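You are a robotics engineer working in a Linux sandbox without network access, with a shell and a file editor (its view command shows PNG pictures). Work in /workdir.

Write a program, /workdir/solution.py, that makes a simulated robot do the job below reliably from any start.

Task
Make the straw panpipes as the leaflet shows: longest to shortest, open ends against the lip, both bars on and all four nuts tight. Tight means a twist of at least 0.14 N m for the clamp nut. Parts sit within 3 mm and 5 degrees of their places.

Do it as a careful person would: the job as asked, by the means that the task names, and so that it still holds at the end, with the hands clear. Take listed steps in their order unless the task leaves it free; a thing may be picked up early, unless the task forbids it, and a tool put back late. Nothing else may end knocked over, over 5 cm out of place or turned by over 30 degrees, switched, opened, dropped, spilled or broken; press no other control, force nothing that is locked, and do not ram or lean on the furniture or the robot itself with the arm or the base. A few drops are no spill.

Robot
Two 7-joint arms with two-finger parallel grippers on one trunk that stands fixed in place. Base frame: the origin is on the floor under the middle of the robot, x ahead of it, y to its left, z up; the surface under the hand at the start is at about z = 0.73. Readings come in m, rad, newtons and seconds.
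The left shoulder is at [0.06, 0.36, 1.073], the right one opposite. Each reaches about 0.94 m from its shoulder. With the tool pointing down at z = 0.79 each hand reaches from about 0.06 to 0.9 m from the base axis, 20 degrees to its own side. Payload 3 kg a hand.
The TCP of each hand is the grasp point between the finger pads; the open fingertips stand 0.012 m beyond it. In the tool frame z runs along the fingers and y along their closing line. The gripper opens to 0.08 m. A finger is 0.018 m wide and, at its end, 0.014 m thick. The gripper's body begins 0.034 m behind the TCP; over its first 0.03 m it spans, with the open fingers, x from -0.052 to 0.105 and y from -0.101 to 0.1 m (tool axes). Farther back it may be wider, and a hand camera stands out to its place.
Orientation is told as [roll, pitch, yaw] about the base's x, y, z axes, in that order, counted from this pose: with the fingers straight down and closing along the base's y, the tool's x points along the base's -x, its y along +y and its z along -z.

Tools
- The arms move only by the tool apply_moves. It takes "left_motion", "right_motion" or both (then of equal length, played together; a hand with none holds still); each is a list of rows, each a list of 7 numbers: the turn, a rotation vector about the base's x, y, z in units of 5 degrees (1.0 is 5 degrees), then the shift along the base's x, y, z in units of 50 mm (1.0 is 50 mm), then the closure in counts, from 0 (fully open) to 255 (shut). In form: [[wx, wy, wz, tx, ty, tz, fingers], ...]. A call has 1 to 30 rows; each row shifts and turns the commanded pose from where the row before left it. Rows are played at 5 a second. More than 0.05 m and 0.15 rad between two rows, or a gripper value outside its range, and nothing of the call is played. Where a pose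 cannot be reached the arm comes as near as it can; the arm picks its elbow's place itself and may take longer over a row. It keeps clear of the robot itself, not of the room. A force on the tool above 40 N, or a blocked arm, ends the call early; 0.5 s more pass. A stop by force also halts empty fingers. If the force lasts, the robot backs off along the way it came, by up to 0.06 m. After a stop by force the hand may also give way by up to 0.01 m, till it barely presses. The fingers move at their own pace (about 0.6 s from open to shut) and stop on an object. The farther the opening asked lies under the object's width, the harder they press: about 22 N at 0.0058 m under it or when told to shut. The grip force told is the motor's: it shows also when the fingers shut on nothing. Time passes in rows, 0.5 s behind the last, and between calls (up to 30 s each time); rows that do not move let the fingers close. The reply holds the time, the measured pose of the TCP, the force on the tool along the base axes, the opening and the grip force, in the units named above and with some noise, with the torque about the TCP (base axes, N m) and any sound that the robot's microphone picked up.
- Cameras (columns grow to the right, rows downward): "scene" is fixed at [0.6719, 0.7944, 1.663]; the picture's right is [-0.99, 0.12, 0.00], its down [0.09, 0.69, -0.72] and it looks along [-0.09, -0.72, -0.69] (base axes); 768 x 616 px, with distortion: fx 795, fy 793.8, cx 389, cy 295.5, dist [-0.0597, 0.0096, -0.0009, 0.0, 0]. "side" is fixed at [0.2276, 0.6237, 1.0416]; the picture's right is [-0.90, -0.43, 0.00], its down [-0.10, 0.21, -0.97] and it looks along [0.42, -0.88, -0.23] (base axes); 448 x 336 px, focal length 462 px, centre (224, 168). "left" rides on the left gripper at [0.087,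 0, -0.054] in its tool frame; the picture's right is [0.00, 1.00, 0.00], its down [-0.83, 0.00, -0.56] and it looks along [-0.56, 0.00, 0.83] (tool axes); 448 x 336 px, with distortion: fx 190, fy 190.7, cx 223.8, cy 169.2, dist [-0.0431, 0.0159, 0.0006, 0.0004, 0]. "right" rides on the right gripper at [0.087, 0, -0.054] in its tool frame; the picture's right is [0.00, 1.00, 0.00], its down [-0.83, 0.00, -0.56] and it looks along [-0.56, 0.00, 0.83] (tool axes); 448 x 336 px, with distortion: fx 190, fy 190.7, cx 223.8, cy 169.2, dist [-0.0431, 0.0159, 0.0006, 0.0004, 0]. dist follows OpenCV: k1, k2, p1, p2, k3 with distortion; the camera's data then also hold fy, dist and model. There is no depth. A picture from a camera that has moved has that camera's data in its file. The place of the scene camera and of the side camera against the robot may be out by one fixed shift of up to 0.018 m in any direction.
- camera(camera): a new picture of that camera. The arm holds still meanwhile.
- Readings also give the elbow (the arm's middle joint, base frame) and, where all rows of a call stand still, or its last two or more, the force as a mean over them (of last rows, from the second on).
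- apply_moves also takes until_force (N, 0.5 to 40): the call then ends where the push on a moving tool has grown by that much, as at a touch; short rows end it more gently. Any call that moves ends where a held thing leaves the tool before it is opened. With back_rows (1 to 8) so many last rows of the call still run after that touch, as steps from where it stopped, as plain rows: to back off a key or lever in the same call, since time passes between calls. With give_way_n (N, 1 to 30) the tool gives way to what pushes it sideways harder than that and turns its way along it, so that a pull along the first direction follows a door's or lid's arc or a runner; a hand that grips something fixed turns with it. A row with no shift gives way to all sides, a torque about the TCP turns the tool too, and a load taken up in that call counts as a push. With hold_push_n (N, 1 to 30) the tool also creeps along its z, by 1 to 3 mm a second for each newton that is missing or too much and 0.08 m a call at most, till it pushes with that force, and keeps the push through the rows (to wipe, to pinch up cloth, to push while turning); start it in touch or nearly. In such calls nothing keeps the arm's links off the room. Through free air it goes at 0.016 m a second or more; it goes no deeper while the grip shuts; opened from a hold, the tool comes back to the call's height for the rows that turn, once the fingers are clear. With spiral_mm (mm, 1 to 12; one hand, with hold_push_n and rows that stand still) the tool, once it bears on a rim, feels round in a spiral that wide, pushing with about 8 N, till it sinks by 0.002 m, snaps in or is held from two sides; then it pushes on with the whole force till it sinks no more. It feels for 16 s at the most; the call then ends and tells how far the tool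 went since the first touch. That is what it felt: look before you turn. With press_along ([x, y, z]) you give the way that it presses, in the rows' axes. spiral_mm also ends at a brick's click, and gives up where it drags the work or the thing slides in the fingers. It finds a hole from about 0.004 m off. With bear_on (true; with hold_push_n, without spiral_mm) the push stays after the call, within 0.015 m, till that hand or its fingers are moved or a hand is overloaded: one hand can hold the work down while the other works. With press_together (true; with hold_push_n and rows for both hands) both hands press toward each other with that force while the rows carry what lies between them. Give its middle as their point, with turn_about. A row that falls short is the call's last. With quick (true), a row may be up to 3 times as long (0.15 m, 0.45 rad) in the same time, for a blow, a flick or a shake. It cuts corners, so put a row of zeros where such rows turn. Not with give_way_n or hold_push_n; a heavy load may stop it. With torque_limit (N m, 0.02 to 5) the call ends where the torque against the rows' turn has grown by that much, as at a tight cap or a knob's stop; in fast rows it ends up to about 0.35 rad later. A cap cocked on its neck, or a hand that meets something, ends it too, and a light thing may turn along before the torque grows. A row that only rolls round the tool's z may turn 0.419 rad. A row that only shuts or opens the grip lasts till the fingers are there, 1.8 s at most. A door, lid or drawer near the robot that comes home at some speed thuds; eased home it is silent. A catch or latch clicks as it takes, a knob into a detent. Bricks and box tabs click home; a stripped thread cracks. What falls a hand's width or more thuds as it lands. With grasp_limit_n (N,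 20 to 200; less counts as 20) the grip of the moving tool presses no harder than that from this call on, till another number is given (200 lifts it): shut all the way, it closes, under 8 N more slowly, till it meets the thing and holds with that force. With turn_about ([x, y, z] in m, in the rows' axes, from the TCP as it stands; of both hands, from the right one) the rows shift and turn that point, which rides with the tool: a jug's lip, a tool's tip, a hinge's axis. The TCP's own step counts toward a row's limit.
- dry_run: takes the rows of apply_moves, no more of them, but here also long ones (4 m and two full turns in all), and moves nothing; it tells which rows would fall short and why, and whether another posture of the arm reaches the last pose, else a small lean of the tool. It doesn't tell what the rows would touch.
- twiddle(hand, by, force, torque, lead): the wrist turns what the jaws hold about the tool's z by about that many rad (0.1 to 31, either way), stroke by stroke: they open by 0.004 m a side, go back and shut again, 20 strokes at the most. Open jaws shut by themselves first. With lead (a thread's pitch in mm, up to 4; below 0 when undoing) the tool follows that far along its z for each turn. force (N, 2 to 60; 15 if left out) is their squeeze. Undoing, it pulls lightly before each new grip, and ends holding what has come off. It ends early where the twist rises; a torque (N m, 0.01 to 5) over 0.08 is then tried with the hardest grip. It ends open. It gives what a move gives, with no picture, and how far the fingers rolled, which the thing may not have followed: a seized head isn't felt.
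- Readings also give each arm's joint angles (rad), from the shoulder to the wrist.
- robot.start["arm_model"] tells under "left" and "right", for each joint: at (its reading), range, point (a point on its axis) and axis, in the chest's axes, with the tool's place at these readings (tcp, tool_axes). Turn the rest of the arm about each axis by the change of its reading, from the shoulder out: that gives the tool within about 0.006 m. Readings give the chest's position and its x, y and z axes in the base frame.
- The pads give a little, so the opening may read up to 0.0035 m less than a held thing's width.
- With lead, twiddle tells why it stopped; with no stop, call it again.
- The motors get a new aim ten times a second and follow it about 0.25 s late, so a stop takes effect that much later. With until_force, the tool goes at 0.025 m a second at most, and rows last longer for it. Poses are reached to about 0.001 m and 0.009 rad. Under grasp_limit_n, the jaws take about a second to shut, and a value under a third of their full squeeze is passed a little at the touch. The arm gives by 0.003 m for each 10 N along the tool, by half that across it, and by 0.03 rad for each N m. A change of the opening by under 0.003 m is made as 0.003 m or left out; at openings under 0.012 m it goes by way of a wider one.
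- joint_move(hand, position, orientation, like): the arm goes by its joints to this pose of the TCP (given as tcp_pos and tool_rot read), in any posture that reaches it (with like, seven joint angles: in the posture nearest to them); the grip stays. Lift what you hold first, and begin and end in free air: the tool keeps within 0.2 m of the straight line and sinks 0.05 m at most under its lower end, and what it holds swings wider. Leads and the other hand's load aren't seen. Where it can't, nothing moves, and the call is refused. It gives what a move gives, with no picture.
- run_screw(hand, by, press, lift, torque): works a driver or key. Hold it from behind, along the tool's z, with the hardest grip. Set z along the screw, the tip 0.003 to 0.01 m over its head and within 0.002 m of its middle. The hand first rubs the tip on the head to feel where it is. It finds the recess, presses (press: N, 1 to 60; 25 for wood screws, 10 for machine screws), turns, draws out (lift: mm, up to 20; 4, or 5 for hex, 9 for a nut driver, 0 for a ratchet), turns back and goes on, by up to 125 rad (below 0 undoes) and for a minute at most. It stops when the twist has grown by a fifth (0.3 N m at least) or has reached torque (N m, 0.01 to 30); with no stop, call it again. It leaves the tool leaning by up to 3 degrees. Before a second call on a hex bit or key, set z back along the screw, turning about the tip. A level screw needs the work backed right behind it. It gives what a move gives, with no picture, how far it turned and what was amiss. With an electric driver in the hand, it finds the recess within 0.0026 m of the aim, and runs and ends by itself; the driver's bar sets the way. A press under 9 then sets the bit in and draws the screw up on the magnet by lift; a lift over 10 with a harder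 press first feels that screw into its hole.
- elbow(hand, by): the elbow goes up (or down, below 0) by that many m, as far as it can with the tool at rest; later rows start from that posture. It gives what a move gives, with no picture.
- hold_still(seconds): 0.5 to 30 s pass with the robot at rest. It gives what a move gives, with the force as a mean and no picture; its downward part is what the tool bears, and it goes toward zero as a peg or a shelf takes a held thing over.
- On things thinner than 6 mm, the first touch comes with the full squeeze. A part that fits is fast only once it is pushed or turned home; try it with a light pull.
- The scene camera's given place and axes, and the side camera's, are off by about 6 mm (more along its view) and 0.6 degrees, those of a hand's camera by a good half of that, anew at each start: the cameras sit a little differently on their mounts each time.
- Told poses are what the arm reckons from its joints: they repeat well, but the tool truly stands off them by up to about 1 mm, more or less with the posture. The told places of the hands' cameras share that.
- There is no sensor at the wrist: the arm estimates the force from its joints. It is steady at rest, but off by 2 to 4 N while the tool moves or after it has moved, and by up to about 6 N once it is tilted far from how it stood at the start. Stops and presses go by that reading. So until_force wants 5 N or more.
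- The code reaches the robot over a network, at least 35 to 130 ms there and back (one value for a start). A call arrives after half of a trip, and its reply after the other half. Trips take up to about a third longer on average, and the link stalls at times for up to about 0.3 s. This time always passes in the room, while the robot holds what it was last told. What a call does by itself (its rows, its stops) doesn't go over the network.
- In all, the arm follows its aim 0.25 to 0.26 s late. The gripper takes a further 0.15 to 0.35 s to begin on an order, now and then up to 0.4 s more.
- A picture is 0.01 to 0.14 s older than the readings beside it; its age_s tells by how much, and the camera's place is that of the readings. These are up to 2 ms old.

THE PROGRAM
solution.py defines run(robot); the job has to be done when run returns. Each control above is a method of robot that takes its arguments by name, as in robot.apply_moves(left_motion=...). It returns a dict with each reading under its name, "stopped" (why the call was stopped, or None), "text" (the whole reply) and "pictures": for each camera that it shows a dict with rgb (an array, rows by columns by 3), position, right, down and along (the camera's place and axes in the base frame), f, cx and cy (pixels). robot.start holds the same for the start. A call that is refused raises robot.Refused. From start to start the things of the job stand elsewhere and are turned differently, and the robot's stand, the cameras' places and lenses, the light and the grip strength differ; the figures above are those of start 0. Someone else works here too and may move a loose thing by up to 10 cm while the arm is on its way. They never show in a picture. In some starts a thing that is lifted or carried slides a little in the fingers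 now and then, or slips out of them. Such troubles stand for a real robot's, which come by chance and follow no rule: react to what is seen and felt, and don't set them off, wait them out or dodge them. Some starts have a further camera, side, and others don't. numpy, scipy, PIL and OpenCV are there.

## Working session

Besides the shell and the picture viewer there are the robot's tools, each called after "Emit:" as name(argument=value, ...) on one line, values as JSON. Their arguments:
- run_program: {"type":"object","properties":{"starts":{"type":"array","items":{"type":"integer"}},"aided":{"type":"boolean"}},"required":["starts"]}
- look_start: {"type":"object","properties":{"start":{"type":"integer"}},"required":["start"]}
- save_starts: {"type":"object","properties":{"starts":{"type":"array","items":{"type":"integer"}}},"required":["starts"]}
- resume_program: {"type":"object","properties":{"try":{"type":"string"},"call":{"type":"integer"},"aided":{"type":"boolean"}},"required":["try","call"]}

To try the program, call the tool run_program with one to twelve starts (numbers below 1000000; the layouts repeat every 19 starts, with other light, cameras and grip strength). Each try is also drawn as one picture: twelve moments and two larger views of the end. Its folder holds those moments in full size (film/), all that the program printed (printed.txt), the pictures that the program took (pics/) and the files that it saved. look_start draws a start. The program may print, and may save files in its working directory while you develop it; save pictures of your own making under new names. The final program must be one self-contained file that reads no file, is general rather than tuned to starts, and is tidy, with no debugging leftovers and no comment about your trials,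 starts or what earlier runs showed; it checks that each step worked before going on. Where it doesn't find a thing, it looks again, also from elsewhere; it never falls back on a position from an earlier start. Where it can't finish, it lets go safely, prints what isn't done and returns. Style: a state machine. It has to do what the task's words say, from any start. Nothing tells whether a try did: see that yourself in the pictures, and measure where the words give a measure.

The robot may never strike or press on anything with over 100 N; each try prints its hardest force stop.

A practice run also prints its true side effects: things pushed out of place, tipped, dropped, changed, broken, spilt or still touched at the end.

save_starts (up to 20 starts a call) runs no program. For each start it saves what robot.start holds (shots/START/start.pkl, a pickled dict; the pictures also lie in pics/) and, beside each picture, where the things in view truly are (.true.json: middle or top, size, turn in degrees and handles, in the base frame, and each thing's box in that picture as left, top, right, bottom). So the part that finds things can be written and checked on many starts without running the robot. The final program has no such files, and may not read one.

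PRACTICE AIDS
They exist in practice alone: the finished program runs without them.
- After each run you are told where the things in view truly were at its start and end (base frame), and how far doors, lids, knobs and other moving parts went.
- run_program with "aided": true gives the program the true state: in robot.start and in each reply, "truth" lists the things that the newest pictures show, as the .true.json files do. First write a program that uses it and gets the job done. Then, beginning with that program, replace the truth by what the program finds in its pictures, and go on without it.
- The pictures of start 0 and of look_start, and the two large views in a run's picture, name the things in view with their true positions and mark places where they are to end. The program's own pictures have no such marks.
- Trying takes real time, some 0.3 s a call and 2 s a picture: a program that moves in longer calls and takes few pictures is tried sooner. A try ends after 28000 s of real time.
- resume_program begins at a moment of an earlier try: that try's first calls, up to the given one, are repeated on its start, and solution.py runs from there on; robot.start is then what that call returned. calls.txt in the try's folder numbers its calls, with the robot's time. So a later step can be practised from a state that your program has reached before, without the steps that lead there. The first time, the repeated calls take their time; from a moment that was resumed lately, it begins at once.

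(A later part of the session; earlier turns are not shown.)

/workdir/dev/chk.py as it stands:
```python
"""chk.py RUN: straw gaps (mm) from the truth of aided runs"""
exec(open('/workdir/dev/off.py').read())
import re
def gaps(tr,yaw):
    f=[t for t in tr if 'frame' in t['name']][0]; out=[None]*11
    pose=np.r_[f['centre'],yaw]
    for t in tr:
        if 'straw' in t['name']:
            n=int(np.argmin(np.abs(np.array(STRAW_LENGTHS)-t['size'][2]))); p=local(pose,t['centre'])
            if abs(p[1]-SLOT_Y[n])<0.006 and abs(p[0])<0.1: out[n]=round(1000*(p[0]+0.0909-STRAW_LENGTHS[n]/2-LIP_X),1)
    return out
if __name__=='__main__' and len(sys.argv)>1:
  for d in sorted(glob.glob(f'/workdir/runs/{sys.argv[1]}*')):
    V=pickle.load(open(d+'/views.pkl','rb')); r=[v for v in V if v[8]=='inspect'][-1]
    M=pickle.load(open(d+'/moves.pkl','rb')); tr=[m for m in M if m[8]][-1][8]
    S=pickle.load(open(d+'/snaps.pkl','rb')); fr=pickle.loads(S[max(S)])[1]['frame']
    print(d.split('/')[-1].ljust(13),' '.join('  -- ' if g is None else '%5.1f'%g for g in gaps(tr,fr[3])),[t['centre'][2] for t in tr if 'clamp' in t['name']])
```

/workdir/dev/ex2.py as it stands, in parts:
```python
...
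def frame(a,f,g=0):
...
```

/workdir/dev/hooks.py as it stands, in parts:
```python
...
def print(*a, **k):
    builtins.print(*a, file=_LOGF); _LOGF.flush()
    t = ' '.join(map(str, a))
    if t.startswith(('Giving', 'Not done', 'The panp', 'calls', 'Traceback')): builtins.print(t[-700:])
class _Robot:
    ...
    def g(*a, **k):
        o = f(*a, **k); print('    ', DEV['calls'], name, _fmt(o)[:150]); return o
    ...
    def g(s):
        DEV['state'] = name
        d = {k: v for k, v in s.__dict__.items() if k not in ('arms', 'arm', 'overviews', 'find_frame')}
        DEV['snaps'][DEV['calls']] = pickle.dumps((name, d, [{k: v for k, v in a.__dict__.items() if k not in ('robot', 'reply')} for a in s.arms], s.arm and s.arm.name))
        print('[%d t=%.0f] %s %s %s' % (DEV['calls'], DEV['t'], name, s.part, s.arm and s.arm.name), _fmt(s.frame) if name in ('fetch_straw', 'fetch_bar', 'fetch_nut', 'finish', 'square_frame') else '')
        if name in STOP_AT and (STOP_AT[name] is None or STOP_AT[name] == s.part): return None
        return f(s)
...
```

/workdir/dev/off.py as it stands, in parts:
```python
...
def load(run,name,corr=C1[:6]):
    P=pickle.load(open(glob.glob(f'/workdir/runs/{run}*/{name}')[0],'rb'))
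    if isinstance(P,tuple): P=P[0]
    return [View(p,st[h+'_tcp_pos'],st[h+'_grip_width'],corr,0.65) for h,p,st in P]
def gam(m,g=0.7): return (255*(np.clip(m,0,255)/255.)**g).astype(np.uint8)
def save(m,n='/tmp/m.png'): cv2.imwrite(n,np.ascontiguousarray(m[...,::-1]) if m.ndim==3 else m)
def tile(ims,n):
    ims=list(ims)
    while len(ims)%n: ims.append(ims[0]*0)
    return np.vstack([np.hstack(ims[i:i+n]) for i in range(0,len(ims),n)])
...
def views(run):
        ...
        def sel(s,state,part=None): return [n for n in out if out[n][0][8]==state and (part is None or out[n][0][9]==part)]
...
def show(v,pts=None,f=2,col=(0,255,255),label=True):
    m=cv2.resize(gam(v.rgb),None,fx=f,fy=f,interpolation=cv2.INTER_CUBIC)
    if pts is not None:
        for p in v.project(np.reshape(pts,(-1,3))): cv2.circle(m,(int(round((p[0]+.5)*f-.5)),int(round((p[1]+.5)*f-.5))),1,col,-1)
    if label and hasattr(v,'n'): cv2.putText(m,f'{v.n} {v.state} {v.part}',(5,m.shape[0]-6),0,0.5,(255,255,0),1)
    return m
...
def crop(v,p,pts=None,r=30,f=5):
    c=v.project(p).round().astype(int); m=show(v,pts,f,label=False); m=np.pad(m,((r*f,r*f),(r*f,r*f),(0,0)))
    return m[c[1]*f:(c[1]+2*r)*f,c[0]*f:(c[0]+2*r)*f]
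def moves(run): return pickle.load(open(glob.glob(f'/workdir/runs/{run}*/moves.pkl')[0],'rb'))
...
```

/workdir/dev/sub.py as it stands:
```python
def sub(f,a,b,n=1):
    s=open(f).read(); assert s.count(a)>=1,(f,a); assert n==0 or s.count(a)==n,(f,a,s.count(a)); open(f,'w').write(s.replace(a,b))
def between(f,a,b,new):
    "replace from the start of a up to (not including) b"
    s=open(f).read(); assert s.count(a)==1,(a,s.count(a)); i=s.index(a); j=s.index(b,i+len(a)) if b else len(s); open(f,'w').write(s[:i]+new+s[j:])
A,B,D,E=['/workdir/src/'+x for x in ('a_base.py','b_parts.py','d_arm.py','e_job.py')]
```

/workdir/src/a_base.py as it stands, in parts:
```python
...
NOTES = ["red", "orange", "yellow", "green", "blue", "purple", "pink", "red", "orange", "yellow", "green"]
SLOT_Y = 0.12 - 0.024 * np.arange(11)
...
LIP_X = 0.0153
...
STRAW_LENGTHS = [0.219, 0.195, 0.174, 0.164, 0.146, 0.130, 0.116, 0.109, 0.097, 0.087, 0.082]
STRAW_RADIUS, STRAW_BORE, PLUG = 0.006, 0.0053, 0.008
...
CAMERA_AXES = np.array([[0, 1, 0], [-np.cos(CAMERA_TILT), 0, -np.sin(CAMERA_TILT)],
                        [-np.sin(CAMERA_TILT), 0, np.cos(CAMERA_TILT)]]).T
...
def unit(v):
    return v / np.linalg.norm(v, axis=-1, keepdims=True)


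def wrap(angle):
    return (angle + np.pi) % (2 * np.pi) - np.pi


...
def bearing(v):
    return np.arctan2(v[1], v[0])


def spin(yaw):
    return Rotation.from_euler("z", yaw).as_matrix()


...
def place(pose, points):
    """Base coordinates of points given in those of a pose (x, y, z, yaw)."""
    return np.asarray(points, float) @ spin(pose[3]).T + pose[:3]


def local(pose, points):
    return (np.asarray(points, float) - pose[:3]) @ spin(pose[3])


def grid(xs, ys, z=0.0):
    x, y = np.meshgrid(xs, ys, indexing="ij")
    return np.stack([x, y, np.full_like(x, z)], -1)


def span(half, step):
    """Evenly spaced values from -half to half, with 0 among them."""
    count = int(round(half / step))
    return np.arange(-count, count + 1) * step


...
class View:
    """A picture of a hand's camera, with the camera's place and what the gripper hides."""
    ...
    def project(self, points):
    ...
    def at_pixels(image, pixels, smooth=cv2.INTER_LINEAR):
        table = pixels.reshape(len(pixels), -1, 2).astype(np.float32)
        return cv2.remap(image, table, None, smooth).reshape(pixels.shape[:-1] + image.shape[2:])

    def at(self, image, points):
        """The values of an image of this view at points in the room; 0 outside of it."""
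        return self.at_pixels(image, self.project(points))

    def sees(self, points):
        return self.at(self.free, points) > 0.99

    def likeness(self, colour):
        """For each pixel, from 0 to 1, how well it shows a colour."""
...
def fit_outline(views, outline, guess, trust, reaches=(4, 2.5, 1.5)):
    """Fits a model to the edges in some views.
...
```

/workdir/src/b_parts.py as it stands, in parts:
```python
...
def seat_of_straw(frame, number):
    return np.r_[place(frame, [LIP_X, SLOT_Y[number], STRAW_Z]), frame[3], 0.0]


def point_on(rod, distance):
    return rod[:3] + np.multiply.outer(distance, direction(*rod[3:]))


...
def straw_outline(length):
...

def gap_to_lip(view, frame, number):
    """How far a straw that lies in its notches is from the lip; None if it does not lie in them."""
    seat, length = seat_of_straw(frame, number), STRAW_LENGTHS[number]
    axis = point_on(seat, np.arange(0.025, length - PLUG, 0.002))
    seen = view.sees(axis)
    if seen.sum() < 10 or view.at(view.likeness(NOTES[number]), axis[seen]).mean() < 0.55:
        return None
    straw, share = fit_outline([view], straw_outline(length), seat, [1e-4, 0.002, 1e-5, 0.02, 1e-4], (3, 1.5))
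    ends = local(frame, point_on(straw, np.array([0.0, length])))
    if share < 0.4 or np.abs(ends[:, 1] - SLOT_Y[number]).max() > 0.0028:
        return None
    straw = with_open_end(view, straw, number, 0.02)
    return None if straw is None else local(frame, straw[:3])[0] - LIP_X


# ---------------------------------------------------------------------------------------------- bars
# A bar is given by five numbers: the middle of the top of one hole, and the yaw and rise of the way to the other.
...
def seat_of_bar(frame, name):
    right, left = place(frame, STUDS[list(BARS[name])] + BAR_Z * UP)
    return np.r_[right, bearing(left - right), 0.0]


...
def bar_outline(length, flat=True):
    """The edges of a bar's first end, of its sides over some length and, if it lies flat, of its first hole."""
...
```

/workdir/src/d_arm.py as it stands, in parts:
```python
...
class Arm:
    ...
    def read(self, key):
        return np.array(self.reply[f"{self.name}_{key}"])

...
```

```bash
cd /workdir; python3 - <<'E'
exec(open('/workdir/dev/off.py').read())
import os
for d in sorted(glob.glob('runs/034_*')):
    M=pickle.load(open(d+'/moves.pkl','rb')); s=os.path.basename(d)
    for a in ('right','left'):
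        Q=np.array([m[5]['joint angles'] for m in M if m[2]==a]); C=[m[0] for m in M if m[2]==a]
        odd=np.flatnonzero(np.abs(Q[:,0])>1.6)
        s+=f' | {a[0]} q1 {Q[:,0].min():.1f}..{Q[:,0].max():.1f} q2 {Q[:,1].min():.1f}..{Q[:,1].max():.1f} q3 {Q[:,2].min():.1f}..{Q[:,2].max():.1f}'+(f' odd from {C[odd[0]]}' if len(odd) else '')
    print(s)
for c,st,n,p,o,r,stp,rows,tr in moves('034_start13'):
    if 336<=c<=352: print(c,st,n[0],p.round(3),np.round(r['joint angles'],2))
line=''
for c,st,n,p,o,r,stp,rows,tr in moves('034_start9'):
    if 436<=c<=890 and st=='tighten_nut':
        if abs(rows[2])>5 or o>0 and line[-1:]!='\n' and c>446: line+='\n'
        line+='%d '%(100*r['torque'][2])
print(line)
E
```

```text
034_start1 | r q1 -0.6..0.8 q2 -0.4..1.2 q3 -0.6..0.8 | l q1 -0.4..0.9 q2 -0.3..1.3 q3 -0.2..0.8
034_start11 | r q1 -0.6..0.7 q2 -0.4..1.2 q3 -0.6..0.8 | l q1 -0.2..1.0 q2 -0.4..1.3 q3 -0.4..0.7
034_start13 | r q1 -0.7..2.9 q2 -1.5..0.9 q3 -2.5..0.8 odd from 347 | l q1 -0.1..-0.1 q2 -0.3..-0.3 q3 -0.3..-0.3
034_start14 | r q1 -0.6..1.3 q2 -0.5..1.4 q3 -0.9..0.8 | l q1 -0.1..-0.1 q2 -0.3..-0.3 q3 -0.3..-0.3
034_start16 | r q1 -0.4..0.8 q2 -0.4..1.3 q3 -0.7..0.7 | l q1 -0.3..0.9 q2 -0.4..1.2 q3 -0.4..0.7
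034_start17 | r q1 -0.5..1.0 q2 -0.4..1.3 q3 -0.7..0.8 | l q1 -0.2..0.9 q2 -0.4..1.3 q3 -0.4..0.7
034_start2 | r q1 -0.5..1.1 q2 -0.5..1.2 q3 -0.8..0.7 | l q1 -2.4..0.9 q2 -0.4..1.3 q3 -0.3..2.0 odd from 840
034_start3 | r q1 -0.5..2.3 q2 0.1..1.4 q3 -2.3..0.8 odd from 348 | l q1 -0.4..0.9 q2 -0.3..1.3 q3 -0.2..0.8
034_start5 | r q1 -0.5..0.8 q2 -0.5..1.2 q3 -0.8..0.8 | l q1 -0.3..0.9 q2 -0.3..1.3 q3 -0.3..0.7
034_start6 | r q1 -0.6..0.8 q2 -0.4..1.2 q3 -0.7..0.8 | l q1 -0.3..0.9 q2 -0.3..1.2 q3 -0.3..0.7
034_start8 | r q1 -0.5..0.8 q2 -0.4..1.2 q3 -0.7..0.8 | l q1 -0.3..0.9 q2 -0.3..1.2 q3 -0.3..0.7
034_start9 | r q1 -0.6..0.7 q2 -0.4..1.2 q3 -0.6..0.9 | l q1 -0.3..0.9 q2 -0.3..1.3 q3 -0.3..0.7
336 set_bar_aside r [ 0.689 -0.402  0.82   0.196  1.23 ] [ 0.15  0.64 -0.19  1.85 -0.11  0.73 -1.15]
337 set_bar_aside r [ 0.393 -0.371  0.82   0.268  1.568] [ 0.34  0.04 -0.39  2.86 -0.82  0.34 -0.83]
338 set_bar_aside r [ 0.393 -0.371  0.746  0.268  1.568] [ 0.44  0.39 -0.5   2.74 -1.02  0.09 -0.57]
339 set_bar_aside r [ 0.394 -0.37   0.746  0.268  1.567] [ 0.44  0.39 -0.5   2.74 -1.02  0.09 -0.57]
340 inspect r [ 0.394 -0.37   0.82   0.268  1.567] [ 0.36  0.04 -0.4   2.86 -0.81  0.35 -0.84]
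341 inspect r [ 0.702 -0.32   0.881  0.175 -0.004] [ 0.33  0.63 -0.32  1.67  0.22  1.05 -0.07]
343 fetch_bar r [ 0.518 -0.321  0.966  0.349  0.042] [ 0.42  0.07 -0.35  2.22  0.04  1.19  0.01]
345 fetch_bar r [ 0.338 -0.398  0.847  0.     1.571] [ 0.7  -0.39 -1.13  3.03 -0.92  0.45 -1.12]
347 fetch_bar r [ 0.398 -0.398  0.822  0.     1.571] [ 1.62 -0.12 -1.86  2.88 -0.48  0.25 -1.35]
349 fetch_bar r [ 0.395 -0.371  0.82  -0.001  1.567] [ 1.74 -0.12 -1.92  2.9  -0.5   0.23 -1.25]
350 fetch_bar r [ 0.395 -0.371  0.758 -0.001  1.567] [ 2.15 -0.44 -2.49  2.72 -1.35  0.27 -0.61]
351 fetch_bar r [ 0.395 -0.371  0.743 -0.001  1.567] [ 2.12 -0.53 -2.48  2.68 -1.49  0.32 -0.51]
352 fetch_bar r [ 0.395 -0.371  0.743 -0.001  1.567] [ 2.12 -0.53 -2.48  2.68 -1.49  0.32 -0.51]
-2 10 7 4 -5 9 -8 -9 
2 3 -1 2 6 10 -15 -1 -1 -15 2 -11 -4 -10 -3 -1 -7 
-13 
0 1 0 -14 7 0 -7 1 -15 16 2 -7 -7 6 3 18 11 8 20 41 21 9 27 
-2 
7 12 19 9 30 16 11 11 1 2 2 11 22 12 28 36 26 17 1 19 3 18 -3 -5 -19 -11 15 28 
6 
1 2 5 9 -1 10 5 -7 1 23 19 23 40 22 25 5 7 18 -3 -10 9 -2 -7 10 
-17 
2 6 14 32 20 13 21 14 8 23 10 -5 -4 -10 -5 27 24 23 20 11 5 5 22 12 14 21 9 -13 7 -6 
0 
-3 -2 4 28 26 14 27 14 28 16 10 -7 -5 -2 -4 26 48 27 27 28 22 18 10 31 7 6 9 4 0 -11 
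0 
-3 -5 -5 14 31 16 23 10 17 4 -2 11 9 -2 -1 13 36 22 20 26 30 2 2 2 10 14 5 -1 
-3 
-3 -4 -8 20 27 31 28 17 9 22 19 3 9 1 11 -6 -11 30 12 19 7 14 19 14 21 7 3 -8 7 
4 
-1 
7 
10 
-3 
-7 
2 
2 
2 
-6 -5 -9 15 37 44 
19 
```

```bash
cd /workdir; python3 - <<'E'
exec(open('/workdir/dev/off.py').read())
import re,os
# yaw of held bar minus yaw of the hand, at all hovers
for d in sorted(glob.glob('runs/034_*')):
    R={r[0]:r for r in pickle.load(open(d+'/views.pkl','rb'))}; s=os.path.basename(d).ljust(12)
    for l in open(d+'/log.txt'):
        m=re.match(r'\s+(\d+) measure_held_bar \[(.*)\]',l)
        if m:
            b=np.array(eval(m[2]))/1000; r=R[int(m[1])]; p=r[2]; T=np.array([p['right'],p['down'],p['along']]).T@CAMERA_AXES.T
            s+=' %s%s%.0f'%(r[9][0],'^' if b[2]>0.8 else '_',1000*wrap(b[3]-bearing(-T[:,0])))
    print(s)
V=views('034_start13'); ims=[]
for n,b in ((296,[679.0, -467.7, 815.4, 1255.7, 2.3]),(306,[678.4, -468.1, 816.4, 1242.3, 3.3])):
    v=V[n]; ims.append(show(v,bar_outline(0.2)(np.array(b)/1000,v.eye)[0],f=3)[:800,400:950])
save(tile(ims,2))
E
```

```text
034_start1   w^-2 w_-3 b^4 b_2
034_start11  w^-0 w_-1 b^0 b_-2
034_start13  w^-0 w_-1 b^6 b_-3 b^-2 b_-2 b^-1 b_-4 b^-3 b_-1 b^-1 b_1 b^1 b_-1
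034_start14  w^3 w_2 b^-1 b_1
034_start16  w^2 w_0 b^2 b_-1
034_start17  w^-1 w_-1 b^-2 b_-3
034_start2   w^1 w_0 b^2 b_2
034_start3   w^-2 w_-2 b^-2 b_0 b^-1 b_1 b^0 b_-5 b^-7 b_-2 b^-3 b_1 b^-0 b_-0
034_start5   w^-0 w_-0 b^-1 b_-1
034_start6   w^-9 w_-8 b^-2 b_-2
034_start8   w^1 w_1 b^1 b_2
034_start9   w^-1 w_-1 b^3 b_2
```

View /tmp/m.png

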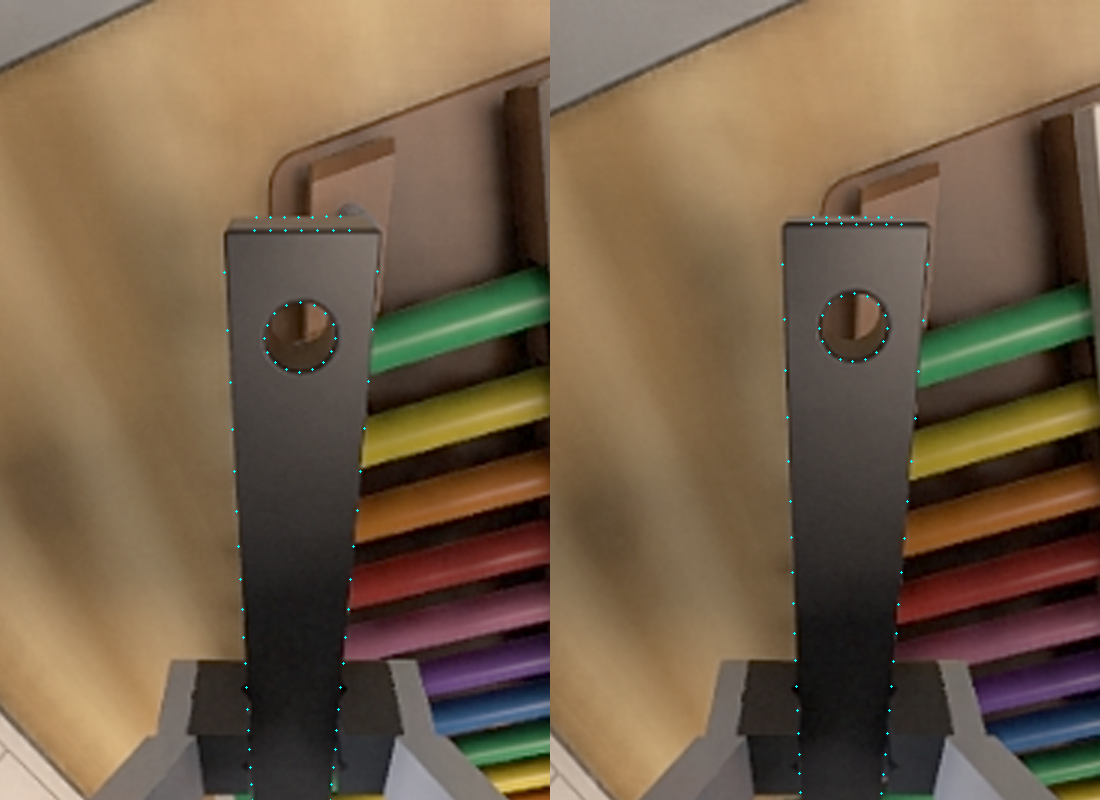

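```bash
cd /workdir; sed -n '/fetch_bar black/,/fetch_nut 0/p' runs/034_start3/log.txt | cut -c1-100; python3 - <<'E'
exec(open('/workdir/dev/off.py').read())
V=views('034_start3')
for c,st,n,p,o,r,stp,rows,tr in moves('034_start3'):
    if st=='lay_bar' and 290<c<312: print(c,p.round(4),'err',((r['tcp_pos']-p[:3])*1000).round(1),np.round(r['tool_rot'],4),np.round(r['contact_force']),[(t['centre'],t['yaw'],t['tilt']) for t in tr if 'bar' in t['name'] and t['size'][0]>0.33],[t['centre'] for t in tr if 'frame' in t['name']])
for n in V.sel('lay_bar','black'): print(n,V[n].frame,seat_of_bar(V[n].frame,'black'))
E
```

```text
[286 t=450] fetch_bar black right [589.1, -220.1, 736.1, 3.8]
     292 measure_bar [568.3, -378.7, 752.3, 1585.1, -9.7]
[297 t=467] lay_bar black right 
     299 measure_held_bar [677.0, -367.4, 815.4, 1255.3, 8.9]
     306 measure_held_bar [664.8, -367.1, 763.7, 1256.8, 70.8]
     309 measure_held_bar [675.4, -366.4, 815.2, 1247.2, -14.0]
     312 measure_held_bar [664.1, -365.6, 763.8, 1257.7, 62.8]
     315 measure_held_bar [675.0, -367.4, 815.0, 1247.6, -8.0]
     322 measure_held_bar [663.7, -367.1, 763.5, 1234.5, 97.0]
     325 measure_held_bar [675.5, -366.9, 821.6, 1244.8, -6.2]
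     328 measure_held_bar [664.3, -366.1, 763.7, 1264.7, 62.0]
     331 measure_held_bar [675.4, -367.9, 815.5, 1255.2, -21.3]
     338 measure_held_bar [664.4, -366.8, 763.1, 1234.8, 62.6]
[338 t=517] set_bar_aside black right 
[342 t=526] inspect black right 
[345 t=531] fetch_bar black right [589.1, -219.6, 736.1, -1.1]
     351 measure_bar [392.5, -338.9, 739.1, 1577.6, -0.5]
[356 t=552] lay_bar black right 
     358 measure_held_bar [675.9, -368.0, 820.8, 1252.2, -79.9]
     363 measure_held_bar [663.0, -366.5, 765.8, 1246.5, 5.7]
[364 t=563] inspect black right 
[367 t=567] fetch_nut 0 right [588.6, -218.9, 736.1, -1.8]
298 [ 0.6976 -0.3029  0.82    0.      1.2525] err [ 0.2 -0.1  0. ] [ 0.    -0.005  1.26 ] [-2. -1.  1.] [([0.725, -0.219, 0.814], -108.0, 1)] [[0.681, -0.219, 0.752]]
300 [ 0.685  -0.3022  0.7951  0.0039  1.2563] err [ 0.5 -0.5 -0. ] [0.    0.003 1.26 ] [-2. -1.  1.] [([0.713, -0.219, 0.788], -108.0, 0)] [[0.681, -0.219, 0.752]]
301 [ 0.685  -0.3022  0.7951  0.0039  1.2563] err [-0.1  0.   0.4] [0.    0.004 1.251] [ 0. -2.  2.] [([0.713, -0.218, 0.788], -108.0, 0)] [[0.681, -0.219, 0.752]]
302 [ 0.685  -0.3022  0.7951  0.0039  1.2563] err [-0.2 -0.1  0.3] [0.    0.004 1.251] [ 0. -2.  2.] [([0.713, -0.219, 0.788], -108.0, 0)] [[0.681, -0.219, 0.752]]
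303 [ 0.685  -0.3022  0.7951  0.0039  1.2563] err [-0.2 -0.1  0.1] [0.    0.005 1.26 ] [-1. -1.  1.] [([0.712, -0.218, 0.788], -108.0, 0)] [[0.681, -0.219, 0.752]]
304 [ 0.685  -0.3022  0.7951  0.0039  1.2563] err [-0.1  0.9 -0.3] [0.    0.005 1.26 ] [-1. -1.  1.] [([0.712, -0.217, 0.788], -108.0, 0)] [[0.681, -0.219, 0.752]]
305 [ 0.685  -0.3022  0.7691  0.0039  1.2563] err [ 0.6 -0.3  2.5] [-0.001 -0.007  1.258] [-3. -0.  6.] [([0.713, -0.218, 0.77], -108.0, 4)] [[0.681, -0.219, 0.752]]
307 [ 0.6854 -0.3024  0.82    0.0039  1.2575] err [-0.9 -0.5 -2.5] [0.    0.003 1.258] [-3. -1. -1.] [([0.712, -0.219, 0.815], -108.0, 3)] [[0.68, -0.219, 0.752]]
308 [ 0.6972 -0.3017  0.82    0.0638  1.2528] err [-0.4  0.  -1.8] [-0.002  0.063  1.25 ] [-2.  0. -0.] [([0.725, -0.218, 0.81], -108.0, 0)] [[0.68, -0.219, 0.752]]
310 [ 0.6844 -0.3019  0.7951  0.049   1.2589] err [-0.1  0.3 -0.8] [0.    0.047 1.257] [-1.  0.  1.] [([0.712, -0.218, 0.788], -108.0, 1)] [[0.68, -0.219, 0.752]]
311 [ 0.6844 -0.3019  0.7691  0.049   1.2589] err [0.3 0.4 2.2] [-0.002  0.037  1.258] [-2. -1.  4.] [([0.712, -0.218, 0.77], -108.0, 4)] [[0.68, -0.219, 0.752]]
299 [ 0.5891 -0.2201  0.7361  0.0038] [ 0.6644 -0.3675  0.7641  1.2525  0.    ]
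306 [ 0.5889 -0.2192  0.7361  0.0029] [ 0.664  -0.3666  0.7641  1.2516  0.    ]
309 [ 0.5889 -0.2192  0.7361  0.0029] [ 0.664  -0.3666  0.7641  1.2516  0.    ]
312 [ 0.5888 -0.2191  0.7361  0.0004] [ 0.6635 -0.3667  0.7641  1.2491  0.    ]
315 [ 0.5888 -0.2191  0.7361  0.0004] [ 0.6635 -0.3667  0.7641  1.2491  0.    ]
322 [ 0.5888 -0.2193  0.7361 -0.0002] [ 0.6635 -0.3669  0.7641  1.2486  0.    ]
325 [ 0.5888 -0.2193  0.7361 -0.0002] [ 0.6635 -0.3669  0.7641  1.2486  0.    ]
328 [ 0.5891 -0.2192  0.7361 -0.0004] [ 0.6638 -0.3669  0.7641  1.2484  0.    ]
331 [ 0.5891 -0.2192  0.7361 -0.0004] [ 0.6638 -0.3669  0.7641  1.2484  0.    ]
338 [ 0.589  -0.2194  0.7361 -0.0015] [ 0.6635 -0.3671  0.7641  1.2473  0.    ]
358 [ 0.5891 -0.2196  0.7361 -0.0011] [ 0.6636 -0.3673  0.7641  1.2477  0.    ]
363 [ 0.5885 -0.2184  0.7361 -0.0011] [ 0.6631 -0.3661  0.7641  1.2476  0.    ]
```

```bash
cd /workdir; python3 - <<'E'
exec(open('/workdir/dev/off.py').read())
V=views('034_start14'); n=V.sel('inspect')[-1]; v=V[n]; print(local(v.frame,v.eye))
a=show(v,f=2)
V=views('034_start17'); n=V.sel('inspect')[-1]; v2=V[n]
r=lambda v:cv2.resize(gam(v.rgb)[55:115,70:380],None,fx=2.89,fy=2.89,interpolation=cv2.INTER_CUBIC)[:,:896]
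print(v.project(place(v.frame,[[LIP_X,0.12,0.018],[LIP_X,-0.12,0.018]])))
save(np.vstack([a,show(v2,f=2)[100:400]]))
E
```

```text
[0.0329 0.0006 0.2071]
[[357.5332  62.2442]
 [ 87.1604  60.7676]]
```

View /tmp/m.png

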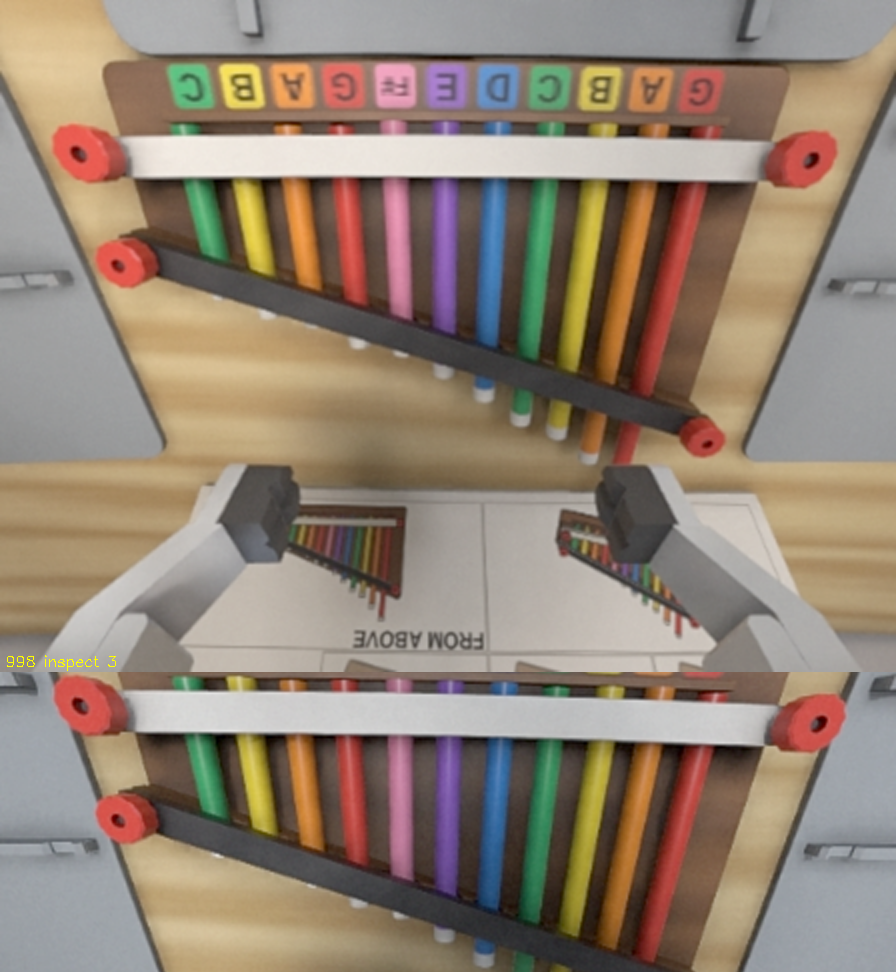

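```bash
cd /workdir; python3 - <<'E'
exec(open('/workdir/dev/sub.py').read())
between(B,'def gap_to_lip','''# ---------------------------------------------------------------------------------------------- bars''','''def straw_is_laid(view, frame, number):
    """Whether a straw lies in its notches; no bar may cover it."""
    seat, length = seat_of_straw(frame, number), STRAW_LENGTHS[number]
    axis = point_on(seat, np.arange(0.025, length - PLUG, 0.002))
    seen = view.sees(axis)
    if seen.sum() < 10 or view.at(view.likeness(NOTES[number]), axis[seen]).mean() < 0.55:
        return False
    straw, share = fit_outline([view], straw_outline(length), seat, [1e-4, 0.002, 1e-5, 0.02, 1e-4], (3, 1.5))
    ends = local(frame, point_on(straw, np.array([0.0, length])))
    return share > 0.4 and np.abs(ends[:, 1] - SLOT_Y[number]).max() < 0.0028


def gap_to_lip(view, frame, number):
    """How far from the lip a laid straw's colour begins: under 0 on top of the lip, 0.02 if it is out of sight."""
    seat = seat_of_straw(frame, number)
    front = unit((view.eye - seat[:3]) @ spin(frame[3]) * [0, 1, 1])
    gaps = np.arange(-0.003, 0.05, 0.0001)
    crest = grid(gaps, span(0.003, 0.001)) + STRAW_RADIUS * front
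    colours = view.at_pixels(view.rgb, view.project(place(seat, crest)), cv2.INTER_CUBIC).mean(1)
    colours -= colours.mean(1, keepdims=True)
    own = colours[gaps > 0.03].mean(0)
    strength = gaussian_filter1d(colours @ own / (own @ own + 1), 4)[gaps < 0.018]
    if strength[:10].min() > 0.7:
        return -0.005
    return gaps[np.argmax(np.gradient(strength))] if strength[10:].max() > 0.6 else 0.02


''')
E
cat > /tmp/g.py <<'E'
import sys; sys.argv=['x']
exec(open('/workdir/dev/chk.py').read())
out=[]
for d in sorted(glob.glob('/workdir/runs/034_*')+glob.glob('/workdir/runs/027_*')):
    R=pickle.load(open(d+'/views.pkl','rb')); S=pickle.load(open(d+'/snaps.pkl','rb')); K=sorted(S)
    F=sorted((f for f in glob.glob(d+'/pics/*.png') if '/000_' not in f),key=lambda f:int(f.split('/')[-1].split('_')[0]))
    names=[pickle.loads(S[k])[0] for k in K]
    for i,k in enumerate(K):
        if i<2 or names[i-1]!='inspect' or names[i]=='recover': continue
        j=pickle.loads(S[k])[1]; q=[a for a,v in enumerate(R) if v[0]<=k][-1]; r=R[q]
        p=dict(r[2]); p['rgb']=cv2.imread(F[len(F)-len(R)+q])[...,::-1]; v=View(p,*r[3:7])
        try: g=gaps(r[10],j['frame'][3])
        except Exception: continue
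        for m in range(11):
            if g[m] is not None and m<=j['straws_laid']: out.append((d[14:],k,m,g[m],1000*gap_to_lip(v,j['frame'],m),len(j['bars_on'])>0,local(j['frame'],v.eye)[0]))
pickle.dump(out,open('/tmp/gaps.pkl','wb'))
for cov in (False,True):
  for lo,hi in ((-9,0.5),(0.5,1.5),(1.5,2.5),(2.5,4),(4,99)):
    e=np.array([(o[3],o[4]) for o in out if o[5]==cov and lo<=o[3]<hi])
    if len(e): print(cov,lo,hi,len(e),'meas pct',np.percentile(e[:,1],[0,1,10,50,90,99,100]).round(1),'err',np.percentile(e[:,1]-e[:,0],[0,10,50,90,100]).round(1))
for m in range(11): print(m,[np.median([o[4]-o[3] for o in out if o[2]==m and o[5]==c]).round(1) for c in (False,True)],end='; ')
print([o[:5] for o in out if abs(o[4]-o[3])>2][:30])
E
python3 /tmp/g.py
```

```text
False -9 0.5 1332 meas pct [-0.8 -0.7 -0.6 -0.4 -0.2 -0.1  0.4] err [-1.1 -0.5 -0.1  0.5  1.2]
False 0.5 1.5 80 meas pct [-0.6 -0.6 -0.5 -0.3  0.5  0.7  0.8] err [-1.2 -1.1 -0.9 -0.1  0.2]
False 1.5 2.5 29 meas pct [0.3 0.4 0.7 1.5 2.1 2.3 2.3] err [-1.2 -0.9 -0.3  0.1  0.3]
False 2.5 4 54 meas pct [1.3 1.4 1.8 2.5 2.9 3.5 3.6] err [-1.4 -1.2 -0.5 -0.1  0.4]
False 4 99 6 meas pct [3.  3.  3.3 3.8 4.5 4.9 4.9] err [-1.  -1.  -0.8 -0.5 -0.3]
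True -9 0.5 1248 meas pct [-0.7 -0.6 -0.5 -0.2  0.3  0.7  1.3] err [-1.  -0.5  0.1  0.6  1.2]
True 0.5 1.5 376 meas pct [-0.5 -0.5 -0.2  0.5  1.2  1.7 20. ] err [-1.2 -0.8 -0.3  0.3 19. ]
True 1.5 2.5 75 meas pct [ 0.5  0.6  0.9  1.5  2.2 20.  20. ] err [-1.2 -0.8 -0.3  0.3 18.4]
True 2.5 4 55 meas pct [ 1.1  1.2  1.7  2.6 20.  20.  20. ] err [-1.5 -1.  -0.3 17.  17.5]
True 4 99 30 meas pct [-5. -5. -5. -5. 20. 20. 20.] err [-72.2 -72.2 -51.2  15.7  16. ]
0 [np.float64(-0.2), np.float64(-0.1)]; 1 [np.float64(-0.1), np.float64(-0.1)]; 2 [np.float64(-0.2), np.float64(-0.1)]; 3 [np.float64(-0.1), np.float64(0.1)]; 4 [np.float64(-0.0), np.float64(-0.0)]; 5 [np.float64(-0.0), np.float64(0.1)]; 6 [np.float64(-0.0), np.float64(-0.0)]; 7 [np.float64(-0.2), np.float64(-0.1)]; 8 [np.float64(-0.1), np.float64(-0.0)]; 9 [np.float64(-0.1), np.float64(-0.0)]; 10 [np.float64(-0.1), np.float64(-0.0)]; [('027_start10', 533, 3, np.float64(1.0), 20.0), ('027_start10', 1038, 6, np.float64(25.7), -5.0), ('027_start10', 1038, 7, np.float64(46.2), -5.0), ('027_start10', 1038, 8, np.float64(67.2), -5.0), ('027_start10', 1042, 6, np.float64(25.7), -5.0), ('027_start10', 1042, 7, np.float64(46.2), -5.0), ('027_start10', 1042, 8, np.float64(67.2), -5.0), ('027_start10', 1046, 6, np.float64(25.7), -5.0), ('027_start10', 1046, 7, np.float64(46.2), -5.0), ('027_start10', 1046, 8, np.float64(67.2), -5.0), ('027_start10', 1050, 6, np.float64(25.7), -5.0), ('027_start10', 1050, 7, np.float64(46.2), -5.0), ('027_start10', 1050, 8, np.float64(67.2), -5.0), ('027_start10', 1054, 6, np.float64(25.7), -5.0), ('027_start10', 1054, 7, np.float64(46.2), -5.0), ('027_start10', 1054, 8, np.float64(67.2), -5.0), ('027_start10', 1058, 6, np.float64(25.7), -5.0), ('027_start10', 1058, 7, np.float64(46.2), -5.0), ('027_start10',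 1058, 8, np.float64(67.2), -5.0), ('027_start10', 1062, 6, np.float64(25.7), -5.0), ('027_start10', 1062, 7, np.float64(46.2), -5.0), ('027_start10', 1062, 8, np.float64(67.2), -5.0), ('027_start10', 1066, 6, np.float64(25.7), -5.0), ('027_start10', 1066, 7, np.float64(46.2), -5.0), ('027_start10', 1066, 8, np.float64(67.2), -5.0), ('027_start12', 1035, 7, np.float64(1.9), 20.0), ('027_start20', 761, 0, np.float64(3.8), 20.0), ('027_start20', 761, 1, np.float64(2.5), 20.0), ('027_start20', 797, 0, np.float64(3.8), 20.0), ('027_start20', 797, 1, np.float64(3.1), 20.0)]
```

```bash
cd /workdir; python3 - <<'E'
import sys; sys.argv=['x']
exec(open('/workdir/dev/chk.py').read())
out=[o for o in pickle.load(open('/tmp/gaps.pkl','rb')) if o[4]>10]
print(len(out)); ims=[]
for run,k,m,g,me,cov,ex in out[::1][:24]:
    d='/workdir/runs/'+run
    R=pickle.load(open(d+'/views.pkl','rb')); S=pickle.load(open(d+'/snaps.pkl','rb')); fr=pickle.loads(S[k])[1]['frame']
    F=sorted((f for f in glob.glob(d+'/pics/*.png') if '/000_' not in f),key=lambda f:int(f.split('/')[-1].split('_')[0]))
    q=[a for a,v in enumerate(R) if v[0]<=k][-1]; r=R[q]; p=dict(r[2]); p['rgb']=cv2.imread(F[len(F)-len(R)+q])[...,::-1]; v=View(p,*r[3:7])
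    im=crop(v,seat_of_straw(fr,m)[:3],r=14,f=6).copy(); cv2.putText(im,f'{run[-7:]} {m} t{g} {ex*1000:.0f}',(3,12),0,0.42,(0,255,255),1); ims.append(im)
save(tile(ims,6))
E
```

```text
34
```

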